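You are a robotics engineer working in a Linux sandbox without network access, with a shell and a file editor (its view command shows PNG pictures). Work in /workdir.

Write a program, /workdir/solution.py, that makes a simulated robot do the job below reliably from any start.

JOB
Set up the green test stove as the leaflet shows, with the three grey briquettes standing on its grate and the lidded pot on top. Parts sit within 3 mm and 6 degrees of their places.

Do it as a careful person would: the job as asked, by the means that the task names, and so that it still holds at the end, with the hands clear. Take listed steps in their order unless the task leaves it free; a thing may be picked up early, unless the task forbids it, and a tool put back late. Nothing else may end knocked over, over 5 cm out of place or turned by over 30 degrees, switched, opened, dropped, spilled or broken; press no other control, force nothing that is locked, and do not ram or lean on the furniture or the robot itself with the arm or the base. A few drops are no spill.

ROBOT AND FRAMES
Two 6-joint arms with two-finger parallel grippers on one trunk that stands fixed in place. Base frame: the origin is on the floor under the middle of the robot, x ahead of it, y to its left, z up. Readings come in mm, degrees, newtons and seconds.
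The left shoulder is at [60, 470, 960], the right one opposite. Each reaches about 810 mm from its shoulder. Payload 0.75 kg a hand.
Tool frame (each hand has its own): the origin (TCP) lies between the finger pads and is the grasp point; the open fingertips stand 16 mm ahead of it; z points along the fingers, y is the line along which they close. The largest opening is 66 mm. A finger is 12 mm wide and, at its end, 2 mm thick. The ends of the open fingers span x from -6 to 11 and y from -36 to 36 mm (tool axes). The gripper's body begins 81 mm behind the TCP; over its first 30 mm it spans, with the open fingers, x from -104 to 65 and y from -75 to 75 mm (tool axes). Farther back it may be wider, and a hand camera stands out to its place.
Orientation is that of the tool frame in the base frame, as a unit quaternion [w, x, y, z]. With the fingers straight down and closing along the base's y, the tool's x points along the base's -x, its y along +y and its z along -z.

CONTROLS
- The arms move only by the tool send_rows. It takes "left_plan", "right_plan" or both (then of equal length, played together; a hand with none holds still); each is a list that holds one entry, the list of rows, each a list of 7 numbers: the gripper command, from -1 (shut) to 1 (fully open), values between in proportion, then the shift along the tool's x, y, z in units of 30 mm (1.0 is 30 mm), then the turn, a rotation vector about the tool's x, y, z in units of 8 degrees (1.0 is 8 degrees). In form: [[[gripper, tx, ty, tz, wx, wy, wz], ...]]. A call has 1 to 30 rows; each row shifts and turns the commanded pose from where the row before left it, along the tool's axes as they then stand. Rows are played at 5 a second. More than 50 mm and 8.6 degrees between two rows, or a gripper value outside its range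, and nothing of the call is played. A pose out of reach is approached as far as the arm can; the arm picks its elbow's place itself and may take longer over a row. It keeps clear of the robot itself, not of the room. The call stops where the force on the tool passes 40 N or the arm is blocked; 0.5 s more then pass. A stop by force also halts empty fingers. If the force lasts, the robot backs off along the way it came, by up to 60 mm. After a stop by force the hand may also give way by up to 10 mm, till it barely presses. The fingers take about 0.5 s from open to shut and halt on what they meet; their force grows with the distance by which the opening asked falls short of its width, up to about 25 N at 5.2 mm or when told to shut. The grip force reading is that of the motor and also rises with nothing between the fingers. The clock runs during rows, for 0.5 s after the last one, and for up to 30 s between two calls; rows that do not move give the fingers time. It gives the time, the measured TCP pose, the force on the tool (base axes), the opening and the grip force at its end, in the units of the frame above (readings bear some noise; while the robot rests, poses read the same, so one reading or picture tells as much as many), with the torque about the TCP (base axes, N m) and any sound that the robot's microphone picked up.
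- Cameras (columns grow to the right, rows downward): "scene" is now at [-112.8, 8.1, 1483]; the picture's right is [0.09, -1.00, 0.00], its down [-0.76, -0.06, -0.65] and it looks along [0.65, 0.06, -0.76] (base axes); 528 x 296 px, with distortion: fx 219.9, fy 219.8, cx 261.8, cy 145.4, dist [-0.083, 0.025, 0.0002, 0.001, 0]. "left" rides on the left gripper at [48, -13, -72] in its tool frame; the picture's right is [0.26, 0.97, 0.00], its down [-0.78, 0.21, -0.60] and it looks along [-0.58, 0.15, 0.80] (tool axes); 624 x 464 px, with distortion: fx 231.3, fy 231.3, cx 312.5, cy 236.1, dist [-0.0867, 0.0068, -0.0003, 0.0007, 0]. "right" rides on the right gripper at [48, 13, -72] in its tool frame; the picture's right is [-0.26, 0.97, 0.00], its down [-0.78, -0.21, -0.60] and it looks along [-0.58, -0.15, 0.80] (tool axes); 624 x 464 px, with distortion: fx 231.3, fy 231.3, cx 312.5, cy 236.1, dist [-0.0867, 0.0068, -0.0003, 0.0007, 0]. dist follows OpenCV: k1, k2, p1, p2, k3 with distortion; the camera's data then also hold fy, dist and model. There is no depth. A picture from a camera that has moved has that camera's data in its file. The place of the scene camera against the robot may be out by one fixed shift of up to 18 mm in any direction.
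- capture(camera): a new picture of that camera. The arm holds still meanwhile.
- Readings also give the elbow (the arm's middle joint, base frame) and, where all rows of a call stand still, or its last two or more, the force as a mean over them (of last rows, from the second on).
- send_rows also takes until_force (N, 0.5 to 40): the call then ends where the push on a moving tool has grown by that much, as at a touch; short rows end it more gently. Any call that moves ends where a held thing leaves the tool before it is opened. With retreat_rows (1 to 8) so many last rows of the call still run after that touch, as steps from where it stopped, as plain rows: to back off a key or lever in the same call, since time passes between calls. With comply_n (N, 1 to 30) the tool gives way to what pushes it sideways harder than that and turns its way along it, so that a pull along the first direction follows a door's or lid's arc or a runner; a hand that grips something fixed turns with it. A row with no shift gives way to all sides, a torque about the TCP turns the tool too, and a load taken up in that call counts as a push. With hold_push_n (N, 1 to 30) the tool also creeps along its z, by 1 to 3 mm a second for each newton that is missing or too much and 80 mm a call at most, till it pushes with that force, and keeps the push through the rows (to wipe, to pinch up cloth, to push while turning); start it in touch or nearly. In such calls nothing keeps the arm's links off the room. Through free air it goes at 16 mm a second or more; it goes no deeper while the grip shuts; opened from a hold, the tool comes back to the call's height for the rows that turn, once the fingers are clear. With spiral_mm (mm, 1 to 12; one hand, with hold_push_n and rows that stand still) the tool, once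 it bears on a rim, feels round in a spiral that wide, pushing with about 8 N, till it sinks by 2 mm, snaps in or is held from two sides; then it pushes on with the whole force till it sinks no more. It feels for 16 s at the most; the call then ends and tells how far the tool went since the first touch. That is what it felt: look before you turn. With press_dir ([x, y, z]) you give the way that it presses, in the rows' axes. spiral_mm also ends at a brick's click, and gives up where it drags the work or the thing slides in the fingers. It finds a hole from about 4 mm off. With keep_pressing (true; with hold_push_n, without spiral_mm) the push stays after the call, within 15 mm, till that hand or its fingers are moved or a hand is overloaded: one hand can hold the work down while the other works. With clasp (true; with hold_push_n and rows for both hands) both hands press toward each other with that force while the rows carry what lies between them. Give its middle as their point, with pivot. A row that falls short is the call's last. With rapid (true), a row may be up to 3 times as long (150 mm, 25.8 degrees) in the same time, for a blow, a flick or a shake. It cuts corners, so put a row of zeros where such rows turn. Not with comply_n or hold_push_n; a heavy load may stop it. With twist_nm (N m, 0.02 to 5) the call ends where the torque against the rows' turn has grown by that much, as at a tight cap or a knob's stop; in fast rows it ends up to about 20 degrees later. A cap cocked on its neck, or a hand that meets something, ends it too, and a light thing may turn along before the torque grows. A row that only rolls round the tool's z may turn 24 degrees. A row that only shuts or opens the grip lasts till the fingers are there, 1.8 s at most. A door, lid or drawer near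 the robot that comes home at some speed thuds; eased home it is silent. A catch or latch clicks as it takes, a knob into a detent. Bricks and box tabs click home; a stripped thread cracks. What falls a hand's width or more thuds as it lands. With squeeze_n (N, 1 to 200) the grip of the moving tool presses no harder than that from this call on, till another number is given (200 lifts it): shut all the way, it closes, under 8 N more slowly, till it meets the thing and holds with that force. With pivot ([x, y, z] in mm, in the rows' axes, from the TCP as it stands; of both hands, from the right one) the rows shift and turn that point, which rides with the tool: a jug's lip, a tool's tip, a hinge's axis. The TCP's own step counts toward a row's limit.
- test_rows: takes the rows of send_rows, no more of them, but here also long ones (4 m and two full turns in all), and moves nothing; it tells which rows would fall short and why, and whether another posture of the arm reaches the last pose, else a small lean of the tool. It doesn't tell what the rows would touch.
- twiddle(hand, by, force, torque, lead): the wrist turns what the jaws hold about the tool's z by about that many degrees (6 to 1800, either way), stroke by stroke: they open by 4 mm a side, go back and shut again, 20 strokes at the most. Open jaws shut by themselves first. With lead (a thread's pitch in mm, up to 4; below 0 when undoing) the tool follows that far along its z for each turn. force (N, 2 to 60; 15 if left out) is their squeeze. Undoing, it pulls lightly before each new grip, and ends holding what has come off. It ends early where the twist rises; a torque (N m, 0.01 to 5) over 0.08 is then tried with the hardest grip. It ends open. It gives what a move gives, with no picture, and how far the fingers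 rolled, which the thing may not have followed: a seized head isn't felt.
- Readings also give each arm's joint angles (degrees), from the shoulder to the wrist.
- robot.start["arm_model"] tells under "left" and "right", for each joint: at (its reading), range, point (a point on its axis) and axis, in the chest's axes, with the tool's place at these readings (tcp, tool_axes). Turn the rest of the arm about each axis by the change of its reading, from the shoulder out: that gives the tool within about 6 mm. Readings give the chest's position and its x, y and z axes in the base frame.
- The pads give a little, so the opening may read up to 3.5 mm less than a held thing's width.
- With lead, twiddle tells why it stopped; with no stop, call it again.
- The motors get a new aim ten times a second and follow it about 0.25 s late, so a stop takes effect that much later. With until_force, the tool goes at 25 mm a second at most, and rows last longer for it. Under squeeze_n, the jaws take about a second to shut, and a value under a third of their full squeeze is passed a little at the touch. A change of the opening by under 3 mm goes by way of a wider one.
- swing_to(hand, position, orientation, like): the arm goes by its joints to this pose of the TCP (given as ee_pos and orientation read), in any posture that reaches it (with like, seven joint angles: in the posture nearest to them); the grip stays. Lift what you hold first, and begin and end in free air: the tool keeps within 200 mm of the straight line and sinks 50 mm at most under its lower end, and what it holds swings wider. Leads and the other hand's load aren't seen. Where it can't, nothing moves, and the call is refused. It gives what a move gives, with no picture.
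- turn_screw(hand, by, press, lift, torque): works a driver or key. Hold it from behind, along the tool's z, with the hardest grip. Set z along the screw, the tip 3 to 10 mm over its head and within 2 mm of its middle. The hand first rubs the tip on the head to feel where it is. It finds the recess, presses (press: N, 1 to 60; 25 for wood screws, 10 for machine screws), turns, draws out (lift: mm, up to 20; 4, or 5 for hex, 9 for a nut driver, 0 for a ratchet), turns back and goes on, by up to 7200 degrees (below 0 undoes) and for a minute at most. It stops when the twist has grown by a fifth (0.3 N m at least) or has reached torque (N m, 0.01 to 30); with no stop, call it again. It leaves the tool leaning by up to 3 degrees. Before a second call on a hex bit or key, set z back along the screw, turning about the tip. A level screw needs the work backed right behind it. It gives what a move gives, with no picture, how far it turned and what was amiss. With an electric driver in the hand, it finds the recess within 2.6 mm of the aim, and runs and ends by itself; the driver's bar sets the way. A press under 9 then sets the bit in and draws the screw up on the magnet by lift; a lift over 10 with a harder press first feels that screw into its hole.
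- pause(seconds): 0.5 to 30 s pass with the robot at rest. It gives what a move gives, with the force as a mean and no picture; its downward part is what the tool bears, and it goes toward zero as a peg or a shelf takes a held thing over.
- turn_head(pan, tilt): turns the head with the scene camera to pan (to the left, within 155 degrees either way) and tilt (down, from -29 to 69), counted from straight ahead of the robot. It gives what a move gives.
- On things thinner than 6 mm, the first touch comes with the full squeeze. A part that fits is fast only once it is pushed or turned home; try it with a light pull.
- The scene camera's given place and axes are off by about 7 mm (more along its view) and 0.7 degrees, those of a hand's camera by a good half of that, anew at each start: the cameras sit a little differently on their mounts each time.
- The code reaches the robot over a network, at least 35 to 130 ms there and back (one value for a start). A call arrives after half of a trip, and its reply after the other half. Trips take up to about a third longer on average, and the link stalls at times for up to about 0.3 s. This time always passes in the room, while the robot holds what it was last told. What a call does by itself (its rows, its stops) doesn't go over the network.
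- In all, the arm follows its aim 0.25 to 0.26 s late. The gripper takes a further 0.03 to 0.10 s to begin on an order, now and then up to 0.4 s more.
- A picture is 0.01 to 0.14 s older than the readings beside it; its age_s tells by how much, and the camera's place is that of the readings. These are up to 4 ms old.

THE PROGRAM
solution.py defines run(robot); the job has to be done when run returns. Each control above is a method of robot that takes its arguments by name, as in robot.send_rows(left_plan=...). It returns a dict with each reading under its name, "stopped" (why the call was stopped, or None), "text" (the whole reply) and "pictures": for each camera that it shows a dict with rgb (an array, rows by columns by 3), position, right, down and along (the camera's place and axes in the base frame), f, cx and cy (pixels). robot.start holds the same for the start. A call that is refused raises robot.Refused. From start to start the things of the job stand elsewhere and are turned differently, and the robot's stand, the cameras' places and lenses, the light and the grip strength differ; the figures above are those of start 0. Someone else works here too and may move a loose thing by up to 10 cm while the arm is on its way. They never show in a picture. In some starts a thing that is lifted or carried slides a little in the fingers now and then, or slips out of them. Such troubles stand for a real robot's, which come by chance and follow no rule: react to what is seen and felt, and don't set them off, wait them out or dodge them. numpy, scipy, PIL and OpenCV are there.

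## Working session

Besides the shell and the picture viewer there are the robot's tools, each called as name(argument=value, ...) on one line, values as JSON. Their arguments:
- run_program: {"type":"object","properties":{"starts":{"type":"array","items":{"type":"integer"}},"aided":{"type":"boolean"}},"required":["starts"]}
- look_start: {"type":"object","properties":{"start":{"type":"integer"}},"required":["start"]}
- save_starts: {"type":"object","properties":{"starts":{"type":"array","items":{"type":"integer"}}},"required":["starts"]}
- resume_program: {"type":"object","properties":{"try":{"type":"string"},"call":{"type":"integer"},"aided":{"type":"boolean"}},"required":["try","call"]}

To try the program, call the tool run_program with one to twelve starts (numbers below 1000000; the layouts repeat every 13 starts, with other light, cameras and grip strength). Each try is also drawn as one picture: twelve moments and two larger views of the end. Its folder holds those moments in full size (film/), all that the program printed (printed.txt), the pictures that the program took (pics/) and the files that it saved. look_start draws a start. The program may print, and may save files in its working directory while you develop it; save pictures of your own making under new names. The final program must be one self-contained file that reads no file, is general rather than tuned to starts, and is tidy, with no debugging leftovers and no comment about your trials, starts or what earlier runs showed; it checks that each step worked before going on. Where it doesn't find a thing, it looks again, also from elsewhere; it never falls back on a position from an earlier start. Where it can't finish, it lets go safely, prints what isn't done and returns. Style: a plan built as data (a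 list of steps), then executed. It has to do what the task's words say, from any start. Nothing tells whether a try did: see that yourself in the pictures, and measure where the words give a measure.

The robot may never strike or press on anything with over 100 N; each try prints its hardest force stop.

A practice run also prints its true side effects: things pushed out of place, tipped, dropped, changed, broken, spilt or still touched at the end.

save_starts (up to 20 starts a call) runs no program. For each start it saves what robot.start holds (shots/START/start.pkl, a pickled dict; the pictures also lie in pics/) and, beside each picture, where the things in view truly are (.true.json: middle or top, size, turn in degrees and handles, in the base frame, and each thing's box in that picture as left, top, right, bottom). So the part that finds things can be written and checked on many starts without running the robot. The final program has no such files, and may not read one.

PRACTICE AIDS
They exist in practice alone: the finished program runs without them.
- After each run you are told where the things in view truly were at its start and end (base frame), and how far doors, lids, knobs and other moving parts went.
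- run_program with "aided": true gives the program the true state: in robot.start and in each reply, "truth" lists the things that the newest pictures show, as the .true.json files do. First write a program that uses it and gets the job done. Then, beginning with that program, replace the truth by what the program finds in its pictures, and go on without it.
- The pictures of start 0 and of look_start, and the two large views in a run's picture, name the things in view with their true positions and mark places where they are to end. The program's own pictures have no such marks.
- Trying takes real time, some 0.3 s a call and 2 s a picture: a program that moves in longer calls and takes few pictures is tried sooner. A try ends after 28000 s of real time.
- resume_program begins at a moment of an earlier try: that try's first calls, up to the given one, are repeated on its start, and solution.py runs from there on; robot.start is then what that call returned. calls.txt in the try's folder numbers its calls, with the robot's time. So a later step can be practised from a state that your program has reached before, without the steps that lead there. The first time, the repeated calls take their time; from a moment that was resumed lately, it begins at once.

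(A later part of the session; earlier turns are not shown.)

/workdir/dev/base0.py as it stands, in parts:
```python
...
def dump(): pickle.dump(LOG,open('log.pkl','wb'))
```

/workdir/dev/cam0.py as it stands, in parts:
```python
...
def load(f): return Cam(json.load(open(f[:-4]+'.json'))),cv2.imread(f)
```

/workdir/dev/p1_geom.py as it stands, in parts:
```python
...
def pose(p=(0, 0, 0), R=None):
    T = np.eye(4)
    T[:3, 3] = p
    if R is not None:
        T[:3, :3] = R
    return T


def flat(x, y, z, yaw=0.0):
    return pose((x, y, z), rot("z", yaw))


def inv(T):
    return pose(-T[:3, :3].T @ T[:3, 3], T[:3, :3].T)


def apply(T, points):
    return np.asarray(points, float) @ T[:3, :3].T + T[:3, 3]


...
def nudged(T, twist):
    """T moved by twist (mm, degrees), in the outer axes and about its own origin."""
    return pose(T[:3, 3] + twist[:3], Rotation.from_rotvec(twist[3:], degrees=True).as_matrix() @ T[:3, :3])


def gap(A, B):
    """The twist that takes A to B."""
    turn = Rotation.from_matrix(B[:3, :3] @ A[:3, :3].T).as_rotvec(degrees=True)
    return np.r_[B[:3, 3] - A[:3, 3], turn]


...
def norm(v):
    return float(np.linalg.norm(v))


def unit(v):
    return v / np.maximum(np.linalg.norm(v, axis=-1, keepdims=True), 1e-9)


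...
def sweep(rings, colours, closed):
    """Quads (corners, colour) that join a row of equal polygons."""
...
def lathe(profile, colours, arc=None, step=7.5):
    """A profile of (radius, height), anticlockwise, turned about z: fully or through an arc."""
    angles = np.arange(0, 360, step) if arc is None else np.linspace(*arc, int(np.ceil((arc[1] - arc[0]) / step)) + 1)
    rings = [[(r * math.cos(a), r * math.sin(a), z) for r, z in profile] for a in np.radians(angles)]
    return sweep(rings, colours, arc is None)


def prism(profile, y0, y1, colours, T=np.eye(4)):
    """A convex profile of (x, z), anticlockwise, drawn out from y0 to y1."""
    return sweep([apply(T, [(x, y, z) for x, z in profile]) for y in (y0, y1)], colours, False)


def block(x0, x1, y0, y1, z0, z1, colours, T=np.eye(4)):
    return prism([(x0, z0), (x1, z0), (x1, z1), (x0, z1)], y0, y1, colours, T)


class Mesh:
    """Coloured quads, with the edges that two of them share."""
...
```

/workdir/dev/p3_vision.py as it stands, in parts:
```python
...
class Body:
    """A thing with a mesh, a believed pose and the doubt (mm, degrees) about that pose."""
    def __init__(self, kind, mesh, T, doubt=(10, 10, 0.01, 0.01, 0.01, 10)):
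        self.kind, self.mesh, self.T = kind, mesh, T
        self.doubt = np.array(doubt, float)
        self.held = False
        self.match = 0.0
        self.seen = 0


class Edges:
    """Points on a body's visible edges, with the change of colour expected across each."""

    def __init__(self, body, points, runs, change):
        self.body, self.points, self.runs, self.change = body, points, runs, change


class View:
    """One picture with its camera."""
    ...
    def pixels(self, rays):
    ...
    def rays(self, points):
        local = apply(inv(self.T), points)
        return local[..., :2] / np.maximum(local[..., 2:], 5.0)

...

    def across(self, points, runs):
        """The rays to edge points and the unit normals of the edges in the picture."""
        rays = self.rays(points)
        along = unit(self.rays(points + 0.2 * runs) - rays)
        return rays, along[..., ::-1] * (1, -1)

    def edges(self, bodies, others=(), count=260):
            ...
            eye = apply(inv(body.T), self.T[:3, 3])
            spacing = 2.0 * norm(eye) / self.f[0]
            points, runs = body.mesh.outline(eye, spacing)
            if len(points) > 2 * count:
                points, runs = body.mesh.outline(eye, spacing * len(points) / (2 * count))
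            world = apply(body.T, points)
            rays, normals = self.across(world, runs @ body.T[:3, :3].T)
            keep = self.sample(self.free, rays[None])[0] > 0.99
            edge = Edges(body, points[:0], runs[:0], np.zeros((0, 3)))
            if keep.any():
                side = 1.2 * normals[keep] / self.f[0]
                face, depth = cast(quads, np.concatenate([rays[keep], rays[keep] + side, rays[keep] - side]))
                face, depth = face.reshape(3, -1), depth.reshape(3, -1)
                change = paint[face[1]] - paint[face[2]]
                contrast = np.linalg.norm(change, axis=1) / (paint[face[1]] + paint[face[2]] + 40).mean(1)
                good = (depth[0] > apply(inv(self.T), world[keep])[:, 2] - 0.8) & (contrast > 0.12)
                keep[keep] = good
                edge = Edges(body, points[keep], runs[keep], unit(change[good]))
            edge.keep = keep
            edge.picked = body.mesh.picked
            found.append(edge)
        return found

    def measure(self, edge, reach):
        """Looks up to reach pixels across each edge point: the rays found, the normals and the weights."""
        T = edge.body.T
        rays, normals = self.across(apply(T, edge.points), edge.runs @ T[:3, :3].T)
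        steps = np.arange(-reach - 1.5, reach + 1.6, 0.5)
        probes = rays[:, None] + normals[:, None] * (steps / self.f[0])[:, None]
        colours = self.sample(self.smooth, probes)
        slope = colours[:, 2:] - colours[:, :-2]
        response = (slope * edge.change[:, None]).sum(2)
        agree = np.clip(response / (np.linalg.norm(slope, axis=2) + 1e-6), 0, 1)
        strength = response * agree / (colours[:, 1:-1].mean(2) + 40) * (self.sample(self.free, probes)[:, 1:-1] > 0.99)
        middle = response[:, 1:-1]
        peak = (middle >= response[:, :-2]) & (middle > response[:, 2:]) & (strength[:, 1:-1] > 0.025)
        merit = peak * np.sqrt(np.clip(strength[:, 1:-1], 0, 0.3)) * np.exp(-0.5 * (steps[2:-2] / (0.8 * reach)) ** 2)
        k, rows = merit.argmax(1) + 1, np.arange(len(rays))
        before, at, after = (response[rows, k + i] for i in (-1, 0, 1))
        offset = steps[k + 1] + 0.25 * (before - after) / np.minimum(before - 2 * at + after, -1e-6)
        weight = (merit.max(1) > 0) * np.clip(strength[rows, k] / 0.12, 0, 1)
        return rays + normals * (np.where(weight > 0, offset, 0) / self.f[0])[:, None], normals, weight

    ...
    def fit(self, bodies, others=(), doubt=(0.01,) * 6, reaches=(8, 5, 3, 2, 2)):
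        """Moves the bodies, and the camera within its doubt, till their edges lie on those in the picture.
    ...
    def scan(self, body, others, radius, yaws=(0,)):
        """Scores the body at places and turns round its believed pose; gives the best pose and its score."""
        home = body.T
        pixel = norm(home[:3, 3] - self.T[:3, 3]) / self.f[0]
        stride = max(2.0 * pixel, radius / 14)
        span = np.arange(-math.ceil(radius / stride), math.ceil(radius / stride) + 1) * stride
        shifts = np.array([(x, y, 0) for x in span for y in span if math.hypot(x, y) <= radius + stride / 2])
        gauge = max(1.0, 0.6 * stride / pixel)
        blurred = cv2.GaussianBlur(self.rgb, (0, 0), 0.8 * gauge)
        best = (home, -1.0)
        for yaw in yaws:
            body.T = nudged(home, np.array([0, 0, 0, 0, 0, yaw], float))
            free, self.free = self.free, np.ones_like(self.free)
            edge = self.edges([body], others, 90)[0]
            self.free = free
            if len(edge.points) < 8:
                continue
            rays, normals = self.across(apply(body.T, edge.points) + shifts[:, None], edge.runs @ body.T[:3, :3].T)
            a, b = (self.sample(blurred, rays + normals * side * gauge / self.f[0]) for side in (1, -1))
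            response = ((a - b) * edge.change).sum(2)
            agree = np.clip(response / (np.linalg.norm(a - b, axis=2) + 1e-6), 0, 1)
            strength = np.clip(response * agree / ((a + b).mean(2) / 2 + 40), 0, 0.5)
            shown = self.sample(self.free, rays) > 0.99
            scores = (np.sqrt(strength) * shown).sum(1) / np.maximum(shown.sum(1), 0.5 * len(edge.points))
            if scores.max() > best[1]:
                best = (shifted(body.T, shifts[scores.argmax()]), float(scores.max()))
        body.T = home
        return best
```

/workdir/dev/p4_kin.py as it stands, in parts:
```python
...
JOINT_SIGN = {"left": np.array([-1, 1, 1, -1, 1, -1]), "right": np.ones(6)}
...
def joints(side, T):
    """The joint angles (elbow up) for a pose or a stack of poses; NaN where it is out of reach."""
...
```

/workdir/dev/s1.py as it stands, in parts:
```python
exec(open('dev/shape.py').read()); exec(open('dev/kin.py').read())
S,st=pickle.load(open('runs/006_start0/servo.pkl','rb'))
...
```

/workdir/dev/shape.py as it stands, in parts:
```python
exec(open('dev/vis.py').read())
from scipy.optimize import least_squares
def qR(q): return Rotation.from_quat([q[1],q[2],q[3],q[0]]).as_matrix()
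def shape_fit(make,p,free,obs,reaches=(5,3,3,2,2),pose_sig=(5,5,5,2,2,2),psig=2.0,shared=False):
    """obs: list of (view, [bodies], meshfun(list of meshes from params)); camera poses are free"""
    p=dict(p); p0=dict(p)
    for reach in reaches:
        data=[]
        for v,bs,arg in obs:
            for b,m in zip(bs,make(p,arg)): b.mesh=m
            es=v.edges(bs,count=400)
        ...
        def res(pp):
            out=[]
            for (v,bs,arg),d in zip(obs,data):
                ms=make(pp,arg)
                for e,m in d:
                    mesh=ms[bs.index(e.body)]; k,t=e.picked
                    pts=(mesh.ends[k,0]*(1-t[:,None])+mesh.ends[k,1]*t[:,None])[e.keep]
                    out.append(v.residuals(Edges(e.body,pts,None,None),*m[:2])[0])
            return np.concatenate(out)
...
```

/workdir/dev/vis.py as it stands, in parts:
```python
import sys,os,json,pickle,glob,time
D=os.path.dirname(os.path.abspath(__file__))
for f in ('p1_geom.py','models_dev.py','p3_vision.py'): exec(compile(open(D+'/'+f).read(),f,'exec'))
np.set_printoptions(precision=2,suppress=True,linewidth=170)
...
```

```bash
cd /workdir; cat > dev/p2_parts.py <<'E'


# ---------------------------------------------------------------- the parts (origin: middle of the underside)

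TABLE, IRON, WOOD = (235, 85, 40), (62, 68, 74), (220, 190, 145)
THIRDS = (90, 210, 330)          # keys and notches; the stove's door lies at 270 degrees
SILL_Z, LEDGE_Z, SEAT_Z, RIM_Z = 5.0, 50.5, 62.5, 68.3
RING_MID, RING_H, NOTCH_Z = 60.4, 75.0, 65.0
GRATE_T, CROTCH_Z, REST_H, POT_H, LIP_Z = 6.0, 11.7, 40.0, 60.0, 8.0


def stove_mesh():
    green, shade, hollow = (72, 112, 84), (45, 80, 55), (52, 88, 62)
    body = lathe([(0, 0), (75, 0), (75, RIM_Z), (66.8, RIM_Z), (66.8, SEAT_Z), (53.4, SEAT_Z), (53.4, LEDGE_Z),
                  (46, LEDGE_Z), (46, SILL_Z), (0, SILL_Z)],
                 [green, (110, 125, 80), green, shade, green, shade, (60, 98, 72), hollow, np.divide(hollow, 2), green])
    keys = [prism([(-8, SEAT_Z), (8, SEAT_Z), (5.2, 71.2), (-5.2, 71.2)], 55, 67, IRON, flat(0, 0, 0, a - 90)) for a in THIRDS]
    door = lathe([(74, 0), (75.1, 0), (75.1, 40), (74, 40)], (55, 105, 80), (241.7, 298.3), 7)
    return Mesh(body, door, *keys)


def ring_mesh():
    colours = [(330, 185, 135), (330, 185, 135), (235, 165, 125), (290, 170, 120)]
    return Mesh(*[lathe([(55.6, low), (65.3, low), (65.3, high), (55.6, high)], colours, (a + first, a + last), 8.3)
                  for a in THIRDS for low, high, first, last in ((0, RING_H, 8.2, 111.8), (8, NOTCH_Z, -8.2, 8.2))])


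def pot_mesh():
    wall = lathe([(0, 0), (57, 0), (57, POT_H), (55, POT_H), (55, 3), (0, 3)],
                 [(300, 130, 100), (330, 150, 120), (150, 160, 170), (190, 200, 215), (185, 205, 215), (185, 205, 215)])
    return Mesh(wall, *[block(56, 76.5, -15, 15, 41, 48.5, (50, 54, 58), flat(0, 0, 0, a)) for a in (0, 180)])


def pan_mesh():
    steel = (205, 230, 240)
    corners = ((1, -38, -1), (1, 69.5, 1), (-1, 69.5, 1), (-1, -38, -1))
    wall = [[(sx * (34 - d), y - sy * d, z) for d, z in ((0, 0), (0, 28.3), (2, 28.3), (2, 0))] for sx, y, sy in corners]
    return Mesh(sweep(wall, [(270, 170, 160), (215, 235, 245), (230, 260, 280), steel], True),
                block(-32, 32, -36, 67.5, 0, 2, steel), block(-6.3, 6.3, -70, -38, 8, 26, WOOD))


MESH = {
    "stove": stove_mesh(),
    "ring": ring_mesh(),
    "pot": pot_mesh(),
    "pan": pan_mesh(),
    "grate": Mesh(lathe([(0, 0), (52, 0), (52, GRATE_T), (0, GRATE_T)], IRON),
                  lathe([(0, GRATE_T), (6.2, GRATE_T), (6.2, 47.3), (0, 47.3)], IRON, step=22.5)),
    "briquette": Mesh(lathe([(0, 0), (17.7, 0), (17.7, 63.5), (0, 65.5)], (75, 80, 88), step=15)),
    "rest": Mesh(prism([(-12.7, CROTCH_Z), (12.7, CROTCH_Z), (19.2, REST_H), (-19.2, REST_H)], -7.9, 7.9, IRON),
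                 block(-13, -7, -7.9, 7.9, 0, CROTCH_Z, IRON), block(7, 13, -7.9, 7.9, 0, CROTCH_Z, IRON)),
    "lid": Mesh(lathe([(0, 0), (53, 0), (53, LIP_Z), (59, LIP_Z), (59, 9), (0, 16.5)], (190, 210, 230)),
                lathe([(0, 15.5), (8.2, 15.5), (12.1, 34), (9.1, 37), (0, 37)], (55, 60, 66), step=22.5)),
}

# A finger's cross-sections, in tool axes: z, x from, x to, inner y, outer y.
FINGER = [(16, -1, 8.8, 0, 1.9), (-39, -21.2, 19.7, 5.6, 26.4), (-49.4, -21.7, 29.3, 6.3, 25),
          (-56, -23.6, 23.5, 6.8, 28), (-58, -16.5, 20, 7, 28), (-81, -16.5, 20, 7.5, 28)]


def finger_mesh(opening, sections=FINGER):
    return Mesh(*[sweep([[(x, side * (opening / 2 + y), z) for x, y in ((a, i), (b, i), (b, o), (a, o))][::side]
                         for z, a, b, i, o in sections], (45, 42, 44), False) for side in (1, -1)])
E
python3 - <<'E'
s=open('dev/p3_vision.py').read()
s=s.replace('''    def __init__(self, body, points, runs, change):
        self.body, self.points, self.runs, self.change = body, points, runs, change
''','''    def __init__(self, body, points, runs, change, outer):
        self.body, self.points, self.runs, self.change, self.outer = body, points, runs, change, outer

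    def response(self, slope):
        """How well changes of colour suit the points. On the outline any change counts a little."""
        size = np.linalg.norm(slope, axis=-1) + 1e-6
        along = np.maximum((slope * self.change).sum(-1), 0)
        return np.maximum(along * along / size, 0.3 * size * self.outer)
''')
s=s.replace("Edges(body, points[:0], runs[:0], np.zeros((0, 3)))","Edges(body, points[:0], runs[:0], None, None)")
s=s.replace("Edges(body, points[keep], runs[keep], unit(change[good]))","Edges(body, points[keep], runs[keep], unit(change[good]), (face[1:, good] < 0).any(0))")
s=s.replace('''        slope = colours[:, 2:] - colours[:, :-2]
        response = (slope * edge.change[:, None]).sum(2)
        agree = np.clip(response / (np.linalg.norm(slope, axis=2) + 1e-6), 0, 1)
        strength = response * agree / (colours[:, 1:-1].mean(2) + 40)''','''        response = edge.response((colours[:, 2:] - colours[:, :-2]).swapaxes(0, 1)).T
        strength = response / (colours[:, 1:-1].mean(2) + 40)''')
s=s.replace('''            response = ((a - b) * edge.change).sum(2)
            agree = np.clip(response / (np.linalg.norm(a - b, axis=2) + 1e-6), 0, 1)
            strength = np.clip(response * agree / ((a + b).mean(2) / 2 + 40), 0, 0.5)
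''','''            strength = np.minimum(edge.response(a - b) / ((a + b).mean(2) / 2 + 40), 0.5)
''')
s=s.replace('''    def across(self''','''    def hide(self, mesh, T, margin):
        """Marks what lies behind a mesh, and margin pixels round it, as not to be used."""
        mask = np.zeros(self.free.shape, np.uint8)
        borders = np.linspace(mesh.quads, np.roll(mesh.quads, -1, 1), 5).transpose(1, 2, 0, 3).reshape(-1, 20, 3)
        for border in self.pixels(self.rays(apply(T, borders))):
            cv2.fillPoly(mask, [np.round(border).astype(np.int32)], 1)
        self.free[cv2.dilate(mask, np.ones((2 * margin + 1,) * 2)) > 0] = 0

    def across(self''')
open('dev/p3_vision.py','w').write(s)
s=open('dev/vis.py').read()
s=s.replace("D=os.path.dirname(os.path.abspath(__file__))","D='/workdir/dev'").replace("('p1_geom.py','models_dev.py','p3_vision.py')","('p1_geom.py','p2_parts.py','p3_vision.py','p4_kin.py')")
s+='''
def qR(q): return Rotation.from_quat([q[1],q[2],q[3],q[0]]).as_matrix()
def jq(r,h): return np.array(r[h+'_joint angles'])[[0,1,3,4,5,6]]*JOINT_SIGN[h]
def rT(r,h): return pose(r[h+'_ee_pos'],qR(r[h+'_orientation']))
KIND={'silver ash pan':'pan','black grate':'grate','grey test briquette':'briquette','clay fire ring':'ring','black pot rest':'rest','silver test pot':'pot','silver pot lid':'lid','green stove body':'stove'}
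def true_bodies(tr,doubt=(.4,.4,.01,.01,.01,.4)):
    return [Body(KIND[t['name']],MESH[KIND[t['name']]],flat(*t['centre'][:2],t['foot_top_z'][0],t['yaw']),doubt) for t in tr if t['name'] in KIND]
'''
open('dev/vis.py','w').write(s)
s=open('dev/shape.py').read().replace("Edges(e.body,pts,None,None)","Edges(e.body,pts,None,None,None)")
open('dev/shape.py','w').write(s)
E
cat > dev/k1.py <<'E'
exec(open('dev/vis.py').read())
OUT={}
for run in sys.argv[1:]:
  LOG,st,sc=pickle.load(open(f'runs/{run}/log.pkl','rb'))
  for h in('left','right'):
    D_=[d for d in LOG if d['h']==h]
    M0=inv(rT(st,h))@View(st['pictures'][h]).T; G=[]
    fm=finger_mesh(66,FINGER[:3])
    for d in D_[::3]:
        v=View(d['pic'],M0.copy()); b=Body('f',fm,np.eye(4),(1e-3,)*6); v.fit([b],doubt=(2,2,2,.25,.25,.25),reaches=(20,14,10,7,5,3,2,2)); G.append(np.r_[gap(M0,v.T),b.match])
    G=np.array(G); g=np.median(G,0); print(run,h,'mount',g,G.std(0)); M=nudged(M0,g[:6])
    res=[]
    for d in D_:
        v=View(d['pic']); Tr=rT(d['state'],h); Tr=v.T@inv(M0); v.T=Tr@M; v.hide(finger_mesh(66),Tr,3)
        B=true_bodies(sc['truth']); S=[b for b in B if b.kind=='stove'][0]; S.doubt[:]=1e-3; ST=S.T.copy()
        best=None
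        Tb,s_=v.scan(S,[],45,range(-12,13,4)); v.T=ST@inv(Tb)@v.T
        v.fit([S],B,doubt=(10,10,10,4,4,4),reaches=(10,8,6,5,4,3,2,2))
        use=[b for b in B if b.kind in('stove','rest','grate','lid','pan')]
        v.fit(use,B,doubt=(3,3,3,1,1,1),reaches=(4,3,2,2))
        res.append(dict(q=joints(h,Tr),cmd=d['cmd'],Tr=Tr,Tt=v.T@inv(M),match=S.match,spread=v.spread[-1],first=d['first'],state=d['state']))
    OUT[run,h]=res
    for r in res[::4]+res[-3:]:
        e=gap(r['Tr'],r['Tt']); print('  ',r['q'].round(0),'%.2f'%r['match'],e.round(1),'tool',(r['Tr'][:3,:3].T@e[3:]).round(1))
pickle.dump(OUT,open('dev/kin.pkl','wb'))
E
python3 dev/k1.py 007_start0 007_start1 007_start3
```

```text
007_start0 left mount [ 1.02  3.31 -2.21 -0.05 -0.05 -0.08  0.62] [0.05 0.04 0.03 0.02 0.03 0.02 0.04]
   [ -36.   35.   69.  -20.   68. -112.] 0.76 [ -1.2  -2.3   4.3  -0.9   0.7 -11.2] tool [-4.6  1.  10.3]
   [-64.  50.  38.  16.  98. -87.] 0.81 [-18.3  27.5   0.7  -1.1   2.3 -12.1] tool [ 3.3  1.1 11.8]
   [-46.  28.  68. -10.  82. -50.] 0.90 [-0.2  0.8  2.9 -1.8  1.6  1. ] tool [ 1.8  1.6 -1. ]
   [-51.  39.  62.  16.  92.  32.] 0.81 [-2.1  2.1 -1.4 -1.6  1.8  1.2] tool [ 2.3 -1.3 -0.7]
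   [-45.  20.  88.   8.  65.  67.] 0.92 [-2.6  1.8  1.  -1.5  1.5  1.4] tool [ 0.8 -1.7 -1.7]
   [-47.  12. 115.   2.  30.  -5.] 0.89 [ 0.9  4.2  1.1 -1.7  1.4  2.1] tool [ 1.2 -0.1 -2.8]
   [-47.  11. 114.  -1.  31.  -2.] 0.89 [ 0.5  3.7  1.7 -1.6  1.5  2.3] tool [ 1.1 -0.1 -2.9]
   [-49.  12. 115.  10.  31. -10.] 0.90 [ 0.5  4.1  0.6 -1.6  1.5  2.1] tool [ 1.2  0.1 -2.8]
   [-46.  12. 115.   1.  31.  -3.] 0.87 [ 1.   4.   1.1 -1.7  1.4  2.1] tool [ 1.2 -0.2 -2.8]
   [-47.  12. 116.   2.  30.  -3.] 0.87 [ 0.9  4.4  1.1 -1.7  1.4  2.1] tool [ 1.2 -0.1 -2.8]
007_start0 right mount [ 2.62 -1.74 -1.45 -0.13 -0.16  0.03  0.49] [0.53 0.73 1.15 0.07 0.07 0.22 0.05]
   [  55.   44.   46.  -11.   66. -126.] 0.86 [ 1.5  5.7  0.7 -5.1 -4.6  6.2] tool [-2.2  2.6 -8.6]
   [ 41.  51.  43.  26.  79. -58.] 0.32 [-30.3  -3.7  -1.9   0.2  -2.1  -7.5] tool [ 5.1 -1.   5.8]
   [ 52.  35.  61.   7.  66. -45.] 0.88 [ 5.2  3.7 -2.6 -3.7 -4.7  9.7] tool [  1.1   2.7 -11. ]
   [ 53.  38.  59.   8.  63. -29.] 0.90 [-0.5  6.2 -3.8 -3.6 -5.3  7.3] tool [ 2.8  2.2 -9. ]
   [64. 39. 64. -8. 65. 23.] 0.87 [ 2.2  6.5  0.8 -3.2 -4.5  8. ] tool [ 3.4 -1.5 -9. ]
   [ 59.  33. 101. -27.   5.  29.] 0.74 [-32.3  54.8  -1.4  -4.6  -4.9 -11.8] tool [12.9  1.1  4.2]
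   [58. 32. 99. -7.  6.  6.] 0.82 [-10.7  13.5  -1.6  -3.9  -6.1   9. ] tool [ -0.6  -0.1 -11.5]
   [  59.   32.  103. -108.    3.  109.] 0.76 [-33.5  56.1  -1.4  -4.6  -5.1 -11.4] tool [12.9  1.2  3. ]
   [ 60.  32.  99. -41.   9.  44.] 0.70 [-26.2  42.1  -0.   -4.9  -5.4  -6.4] tool [ 9.6  0.9 -0.2]
   [ 59.  32. 100. -21.   6.  19.] 0.85 [-11.3  14.2  -1.2  -4.   -6.1   8.7] tool [ -0.6  -0.2 -11.3]
007_start1 left mount [ 0.62 -3.92 -0.5   0.17  0.14 -0.19  0.37] [0.24 0.45 0.27 0.12 0.08 0.08 0.04]
   [ -36.   35.   68.  -20.   68. -111.] 0.86 [ 2.  -3.8  7.5 -2.9 -0.9  1.3] tool [ 1.7  2.8 -0.7]
   [-64.  50.  38.  16.  99. -87.] 0.91 [-6.5 -9.1  1.7 -3.1  0.7 -0.6] tool [2.6 1.9 0.1]
   [-46.  28.  68. -10.  83. -50.] 0.92 [-4.  -7.7  5.6 -3.  -0.7  0.7] tool [ 3.1 -0.5 -0.2]
   [-51.  38.  63.  16.  91.  32.] 0.91 [-7.5 -6.4  0.2 -3.3 -0.3 -0.3] tool [ 0.  -3.3 -0.1]
   [-45.  19.  88.   8.  65.  67.] 0.91 [-5.9 -4.2  3.9 -3.3 -0.9  0.2] tool [-2.2 -2.6 -0.8]
   [-47.  12. 116.   3.  30.  -6.] 0.57 [-0.6 -6.1  6.1 -1.8 -1.1 -1.1] tool [ 1.  -2.1  0.8]
   [-47.  11. 114.   0.  31.  -3.] 0.53 [ 4.8 -7.3  6.3 -1.  -0.4 -2.9] tool [ 1.5 -1.   2.5]
   [-49.  12. 115.  10.  31. -11.] 0.83 [-0.3  5.5  6.4 -2.9 -0.5 -5.8] tool [ 3.7 -2.8  4.6]
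   [-46.  12. 115.   2.  31.  -3.] 0.60 [-1.  -5.5  7.4 -2.1 -0.5 -0.2] tool [ 1.2 -1.9 -0.2]
   [-47.  12. 116.   2.  30.  -4.] 0.90 [-5.  -4.8  6.1 -3.  -1.   1.2] tool [ 0.9 -2.8 -1.7]
007_start1 right mount [-3.59  0.88  1.2  -0.1  -0.06 -0.02  0.59] [0.07 0.08 0.08 0.04 0.04 0.05 0.03]
   [  55.   44.   45.  -12.   66. -126.] 0.89 [-3.7  4.2  2.1 -0.7 -2.3  4.6] tool [ 1.2  1.1 -4.9]
   [ 41.  51.  42.  26.  79. -58.] 0.83 [11.9  3.6  2.1  1.5 -3.4 10.4] tool [ -1.3   0.4 -10.9]
   [ 52.  36.  60.   7.  66. -45.] 0.92 [-3.1  4.6  2.9  0.4 -2.8  4.1] tool [ 1.4 -0.7 -4.7]
   [ 53.  39.  59.   9.  63. -30.] 0.94 [-2.9  4.6  2.4  0.4 -3.   3.9] tool [ 1.3 -1.1 -4.7]
   [64. 39. 64. -8. 65. 23.] 0.89 [-4.2  6.4  1.2  0.  -1.7  4.8] tool [-0.1 -1.5 -4.9]
   [ 58.  33. 100. -21.   5.  23.] 0.64 [ 3.1  9.2  1.4 -0.  -3.5  7.3] tool [-2.8 -1.9 -7.4]
   [57. 32. 99. -5.  6.  4.] 0.34 [ 7.4 11.9 -2.4  2.2 -0.9  7. ] tool [-5.  -2.4 -4.9]
   [  59.   32.  103. -103.    3.  104.] 0.77 [  9.9 -12.1   1.3  -2.3  -4.6   8.3] tool [-2.4 -0.9 -9.4]
   [ 60.  32.  99. -39.   9.  42.] 0.87 [-8.1  4.9  2.7 -0.9 -3.   4.1] tool [-0.6 -1.2 -4.9]
   [ 59.  32. 100. -21.   6.  20.] 0.30 [ 2.4 25.5 -1.6  0.4 -1.1  3.5] tool [-1.8 -1.1 -3. ]
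007_start3 left mount [ 1.7  -0.27 -1.57 -0.01  0.03 -0.13  0.65] [0.02 0.08 0.03 0.03 0.02 0.02 0.05]
   [ -39.   28.   81.  -21.   63. -109.] 0.81 [-0.2  0.7  1.6 -0.6  0.8  2.3] tool [ 0.2  0.8 -2.4]
   [-51.  29.  79.  -3.  67. -88.] 0.91 [-0.   0.   1.5 -0.6  0.5  2.4] tool [ 0.2  0.5 -2.4]
   [-54.  13.  95.  -1.  61. -52.] 0.86 [-0.4 -0.6  1.3 -0.6  0.4  2.3] tool [ 0.4  0.  -2.4]
   [-51.  34.  66.   5.  94.  10.] 0.92 [-0.8 -1.4  0.4 -0.5 -0.3  2.1] tool [ 0.5 -0.5 -2. ]
   [-58.  23.  80.  20.  82.  59.] 0.94 [-3.2 -1.6  0.  -1.1 -0.6  1.9] tool [-0.4 -0.4 -2.2]
   [-51.   6. 124.   4.  27.  -6.] 0.91 [-0.8 -0.1  2.  -1.1  0.5  2.4] tool [ 0.1 -0.5 -2.7]
   [-50.   7. 122.   1.  29.  -5.] 0.78 [ 17.4  18.8   2.3  -0.8   0.5 -12.6] tool [ 5.7 -0.1 11.3]
   [-52.   5. 122.   7.  31.  -9.] 0.81 [ -9.2 -14.6   2.7  -1.1   0.5  11.5] tool [ -3.5  -0.1 -11.1]
   [-51.   5. 122.   1.  29.  -6.] 0.78 [ -7.9 -14.7   2.5  -0.9   0.4  11.6] tool [ -3.8  -0.7 -10.9]
   [-54.   5. 125.   8.  28. -13.] 0.91 [-0.7 -0.3  2.2 -1.1  0.5  2.4] tool [ 0.2 -0.4 -2.7]
007_start3 right mount [-3.66  2.    2.79  0.08 -0.19 -0.37  0.43] [0.89 0.4  1.47 0.14 0.05 0.28 0.12]
   [  62.   37.   59.  -13.   64. -121.] 0.90 [ 2.8  4.1 -1.3 -4.4 -4.2  3.8] tool [-3.   2.9 -5.8]
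   [ 50.  32.  73.  11.  63. -55.] 0.30 [ 0.  -7.9 -3.9  0.1  0.9  3.2] tool [-1.7 -0.4 -2.8]
   [ 58.  32.  72.  -5.  61. -43.] 0.94 [ 4.4  4.  -2.3 -4.1 -3.8  4.9] tool [ 2.1  3.4 -6.2]
   [ 59.  50.  40.   3.  82. -15.] 0.92 [ 4.9  2.8 -4.3 -3.7 -4.1  3.5] tool [ 4.4  2.4 -4.2]
   [64. 40. 61.  3. 67. 40.] 0.90 [ 5.5  2.5 -4.7 -3.5 -4.6  4.5] tool [ 4.4 -2.  -5.6]
   [ 62.  29. 108. -67.   3.  70.] 0.43 [  5.9 -14.1  -3.6  -1.4  -2.8  10.8] tool [ -5.   -0.3 -10.1]
   [  61.   28.  110.  156.    1. -154.] 0.48 [-19.4  16.7  -5.3  -2.2  -3.1  -3.7] tool [5.3 0.2 0. ]
   [ 62.  29. 106. -28.   1.  29.] 0.36 [-24.3  24.2  -2.3  -1.8  -1.9 -10.3] tool [9.  0.6 5.6]
   [ 63.  28. 109. -38.   4.  41.] 0.43 [-15.1  24.7  -4.8  -1.7  -2.7  -6.3] tool [6.5 0.1 2.7]
   [ 63.  28. 109. -68.   4.  71.] 0.81 [-6.7  9.2 -3.2 -3.  -4.2  6.8] tool [-0.6  0.2 -8.5]
```

```bash
cd /workdir; ls dev runs; cat dev/p1_geom.py dev/p2_parts.py
```

```text
dev:
base0.py
cam0.py
e1.py
e2.py
e3.py
e4.py
f1.py
f2.py
g1.py
g2.py
g3.py
g4.py
g5.py
k1.py
kin.pkl
kin.py
models_dev.py
mont.py
p1_geom.py
p2_parts.py
p3_vision.py
p4_kin.py
s1.py
shape.py
vis.py

runs:
002_start1
003_start0
004_start0
005_start0
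006_start0
007_start0
007_start1
007_start3
import math

import cv2
import numpy as np
from scipy.spatial.transform import Rotation

TABLE_Z = 750.0


# ---------------------------------------------------------------- rigid poses

def rot(axis, degrees):
    return Rotation.from_euler(axis, degrees, degrees=True).as_matrix()


def pose(p=(0, 0, 0), R=None):
    T = np.eye(4)
    T[:3, 3] = p
    if R is not None:
        T[:3, :3] = R
    return T


def flat(x, y, z, yaw=0.0):
    return pose((x, y, z), rot("z", yaw))


def inv(T):
    return pose(-T[:3, :3].T @ T[:3, 3], T[:3, :3].T)


def apply(T, points):
    return np.asarray(points, float) @ T[:3, :3].T + T[:3, 3]


def shifted(T, d):
    return pose(T[:3, 3] + d, T[:3, :3])


def nudged(T, twist):
    """T moved by twist (mm, degrees), in the outer axes and about its own origin."""
    return pose(T[:3, 3] + twist[:3], Rotation.from_rotvec(twist[3:], degrees=True).as_matrix() @ T[:3, :3])


def gap(A, B):
    """The twist that takes A to B."""
    turn = Rotation.from_matrix(B[:3, :3] @ A[:3, :3].T).as_rotvec(degrees=True)
    return np.r_[B[:3, 3] - A[:3, 3], turn]


def yaw_of(T):
    return math.degrees(math.atan2(T[1, 0] - T[0, 1], T[0, 0] + T[1, 1]))


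def tilt_of(T):
    return math.degrees(math.acos(min(1.0, T[2, 2])))


def wrap(angle, period=360.0):
    return (angle + period / 2) % period - period / 2


def norm(v):
    return float(np.linalg.norm(v))


def unit(v):
    return v / np.maximum(np.linalg.norm(v, axis=-1, keepdims=True), 1e-9)


# ---------------------------------------------------------------- meshes

def sweep(rings, colours, closed):
    """Quads (corners, colour) that join a row of equal polygons."""
    rings = np.asarray(rings, float)
    n, m = rings.shape[:2]
    colours = np.broadcast_to(np.asarray(colours, float), (m, 3))
    quads = [([rings[i, j], rings[(i + 1) % n, j], rings[(i + 1) % n, (j + 1) % m], rings[i, (j + 1) % m]], colours[j])
             for i in range(n if closed else n - 1) for j in range(m)]
    if not closed:
        for cap in (rings[0], rings[-1, ::-1]):
            quads += [([cap[0], cap[j], cap[j + 1], cap[min(j + 2, m - 1)]], colours[0]) for j in range(1, m - 1, 2)]
    return quads


def lathe(profile, colours, arc=None, step=7.5):
    """A profile of (radius, height), anticlockwise, turned about z: fully or through an arc."""
    angles = np.arange(0, 360, step) if arc is None else np.linspace(*arc, int(np.ceil((arc[1] - arc[0]) / step)) + 1)
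    rings = [[(r * math.cos(a), r * math.sin(a), z) for r, z in profile] for a in np.radians(angles)]
    return sweep(rings, colours, arc is None)


def prism(profile, y0, y1, colours, T=np.eye(4)):
    """A convex profile of (x, z), anticlockwise, drawn out from y0 to y1."""
    return sweep([apply(T, [(x, y, z) for x, z in profile]) for y in (y0, y1)], colours, False)


def block(x0, x1, y0, y1, z0, z1, colours, T=np.eye(4)):
    return prism([(x0, z0), (x1, z0), (x1, z1), (x0, z1)], y0, y1, colours, T)


class Mesh:
    """Coloured quads, with the edges that two of them share."""

    def __init__(self, *solids):
        quads, edges = [], []
        for solid in solids:
            sides = {}
            for corners, colour in solid:
                c = np.array(corners)
                if norm(np.cross(c[2] - c[0], c[3] - c[1])) < 1e-6:
                    continue
                for k in range(4):
                    ends = frozenset(tuple(np.round(c[i], 3)) for i in (k, (k + 1) % 4))
                    if len(ends) == 2:
                        sides.setdefault(ends, []).append((len(quads), k))
                quads.append((c, colour))
            edges += [(*s[0], s[1][0]) for s in sides.values() if len(s) == 2]
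        self.quads = np.array([q for q, _ in quads])
        self.colours = np.array([c for _, c in quads])
        self.normals = unit(np.cross(self.quads[:, 2] - self.quads[:, 0], self.quads[:, 3] - self.quads[:, 1]))
        self.face, self.corner, self.other = np.array(edges).T
        self.ends = np.stack([self.quads[self.face, self.corner], self.quads[self.face, (self.corner + 1) % 4]], 1)
        self.crease = (self.normals[self.face] * self.normals[self.other]).sum(1) < 0.8

    def outline(self, eye, spacing):
        """Points on the creases and contours that face an eye, with their directions."""
        sight = eye - self.ends.mean(1)
        a, b = ((self.normals[f] * sight).sum(1) > 0 for f in (self.face, self.other))
        shown = np.flatnonzero((a != b) | (self.crease & a))
        run = self.ends[shown, 1] - self.ends[shown, 0]
        reached = np.r_[0, np.cumsum(np.linalg.norm(run, axis=1))]
        marks = np.arange(spacing / 2, reached[-1], spacing)
        k = np.searchsorted(reached, marks) - 1
        part = (marks - reached[k]) / (reached[k + 1] - reached[k])
        self.picked = (shown[k], part)
        return self.ends[shown[k], 0] + run[k] * part[:, None], unit(run[k])


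def cast(quads, rays):
    """For rays (x, y, 1) from the origin: the nearest quad that each meets (or -1), and its depth."""
    index = np.flatnonzero(quads[:, :, 2].min(1) > 5)
    corners = quads[index, :, :2] / quads[index, :, 2:]
    low, high = corners.min(1), corners.max(1)
    near = (high >= rays.min(0)).all(1) & (low <= rays.max(0)).all(1)
    index, corners, low, high = index[near], corners[near], low[near], high[near]
    r, q = np.nonzero((rays[:, :1] >= low[:, 0]) & (rays[:, :1] <= high[:, 0])
                      & (rays[:, 1:] >= low[:, 1]) & (rays[:, 1:] <= high[:, 1]))
    a = corners[q] - rays[r, None]
    b = np.roll(a, -1, 1)
    side = a[..., 0] * b[..., 1] - a[..., 1] * b[..., 0]
    within = (side >= -1e-12).all(1) | (side <= 1e-12).all(1)
    r, q = r[within], index[q[within]]
    n = np.cross(quads[q, 2] - quads[q, 0], quads[q, 3] - quads[q, 1])
    z = (n * quads[q, 0]).sum(1) / ((n[:, :2] * rays[r]).sum(1) + n[:, 2] + 1e-12)
    order = np.argsort(-z)
    face, depth = np.full(len(rays), -1), np.full(len(rays), np.inf)
    face[r[order]], depth[r[order]] = q[order], z[order]
    return face, depth


# ---------------------------------------------------------------- the parts (origin: middle of the underside)

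TABLE, IRON, WOOD = (235, 85, 40), (62, 68, 74), (220, 190, 145)
THIRDS = (90, 210, 330)          # keys and notches; the stove's door lies at 270 degrees
SILL_Z, LEDGE_Z, SEAT_Z, RIM_Z = 5.0, 50.5, 62.5, 68.3
RING_MID, RING_H, NOTCH_Z = 60.4, 75.0, 65.0
GRATE_T, CROTCH_Z, REST_H, POT_H, LIP_Z = 6.0, 11.7, 40.0, 60.0, 8.0


def stove_mesh():
    green, shade, hollow = (72, 112, 84), (45, 80, 55), (52, 88, 62)
    body = lathe([(0, 0), (75, 0), (75, RIM_Z), (66.8, RIM_Z), (66.8, SEAT_Z), (53.4, SEAT_Z), (53.4, LEDGE_Z),
                  (46, LEDGE_Z), (46, SILL_Z), (0, SILL_Z)],
                 [green, (110, 125, 80), green, shade, green, shade, (60, 98, 72), hollow, np.divide(hollow, 2), green])
    keys = [prism([(-8, SEAT_Z), (8, SEAT_Z), (5.2, 71.2), (-5.2, 71.2)], 55, 67, IRON, flat(0, 0, 0, a - 90)) for a in THIRDS]
    door = lathe([(74, 0), (75.1, 0), (75.1, 40), (74, 40)], (55, 105, 80), (241.7, 298.3), 7)
    return Mesh(body, door, *keys)


def ring_mesh():
    colours = [(330, 185, 135), (330, 185, 135), (235, 165, 125), (290, 170, 120)]
    return Mesh(*[lathe([(55.6, low), (65.3, low), (65.3, high), (55.6, high)], colours, (a + first, a + last), 8.3)
                  for a in THIRDS for low, high, first, last in ((0, RING_H, 8.2, 111.8), (8, NOTCH_Z, -8.2, 8.2))])


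def pot_mesh():
    wall = lathe([(0, 0), (57, 0), (57, POT_H), (55, POT_H), (55, 3), (0, 3)],
                 [(300, 130, 100), (330, 150, 120), (150, 160, 170), (190, 200, 215), (185, 205, 215), (185, 205, 215)])
    return Mesh(wall, *[block(56, 76.5, -15, 15, 41, 48.5, (50, 54, 58), flat(0, 0, 0, a)) for a in (0, 180)])


def pan_mesh():
    steel = (205, 230, 240)
    corners = ((1, -38, -1), (1, 69.5, 1), (-1, 69.5, 1), (-1, -38, -1))
    wall = [[(sx * (34 - d), y - sy * d, z) for d, z in ((0, 0), (0, 28.3), (2, 28.3), (2, 0))] for sx, y, sy in corners]
    return Mesh(sweep(wall, [(270, 170, 160), (215, 235, 245), (230, 260, 280), steel], True),
                block(-32, 32, -36, 67.5, 0, 2, steel), block(-6.3, 6.3, -70, -38, 8, 26, WOOD))


MESH = {
    "stove": stove_mesh(),
    "ring": ring_mesh(),
    "pot": pot_mesh(),
    "pan": pan_mesh(),
    "grate": Mesh(lathe([(0, 0), (52, 0), (52, GRATE_T), (0, GRATE_T)], IRON),
                  lathe([(0, GRATE_T), (6.2, GRATE_T), (6.2, 47.3), (0, 47.3)], IRON, step=22.5)),
    "briquette": Mesh(lathe([(0, 0), (17.7, 0), (17.7, 63.5), (0, 65.5)], (75, 80, 88), step=15)),
    "rest": Mesh(prism([(-12.7, CROTCH_Z), (12.7, CROTCH_Z), (19.2, REST_H), (-19.2, REST_H)], -7.9, 7.9, IRON),
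                 block(-13, -7, -7.9, 7.9, 0, CROTCH_Z, IRON), block(7, 13, -7.9, 7.9, 0, CROTCH_Z, IRON)),
    "lid": Mesh(lathe([(0, 0), (53, 0), (53, LIP_Z), (59, LIP_Z), (59, 9), (0, 16.5)], (190, 210, 230)),
                lathe([(0, 15.5), (8.2, 15.5), (12.1, 34), (9.1, 37), (0, 37)], (55, 60, 66), step=22.5)),
}

# A finger's cross-sections, in tool axes: z, x from, x to, inner y, outer y.
FINGER = [(16, -1, 8.8, 0, 1.9), (-39, -21.2, 19.7, 5.6, 26.4), (-49.4, -21.7, 29.3, 6.3, 25),
          (-56, -23.6, 23.5, 6.8, 28), (-58, -16.5, 20, 7, 28), (-81, -16.5, 20, 7.5, 28)]


def finger_mesh(opening, sections=FINGER):
    return Mesh(*[sweep([[(x, side * (opening / 2 + y), z) for x, y in ((a, i), (b, i), (b, o), (a, o))][::side]
                         for z, a, b, i, o in sections], (45, 42, 44), False) for side in (1, -1)])
```

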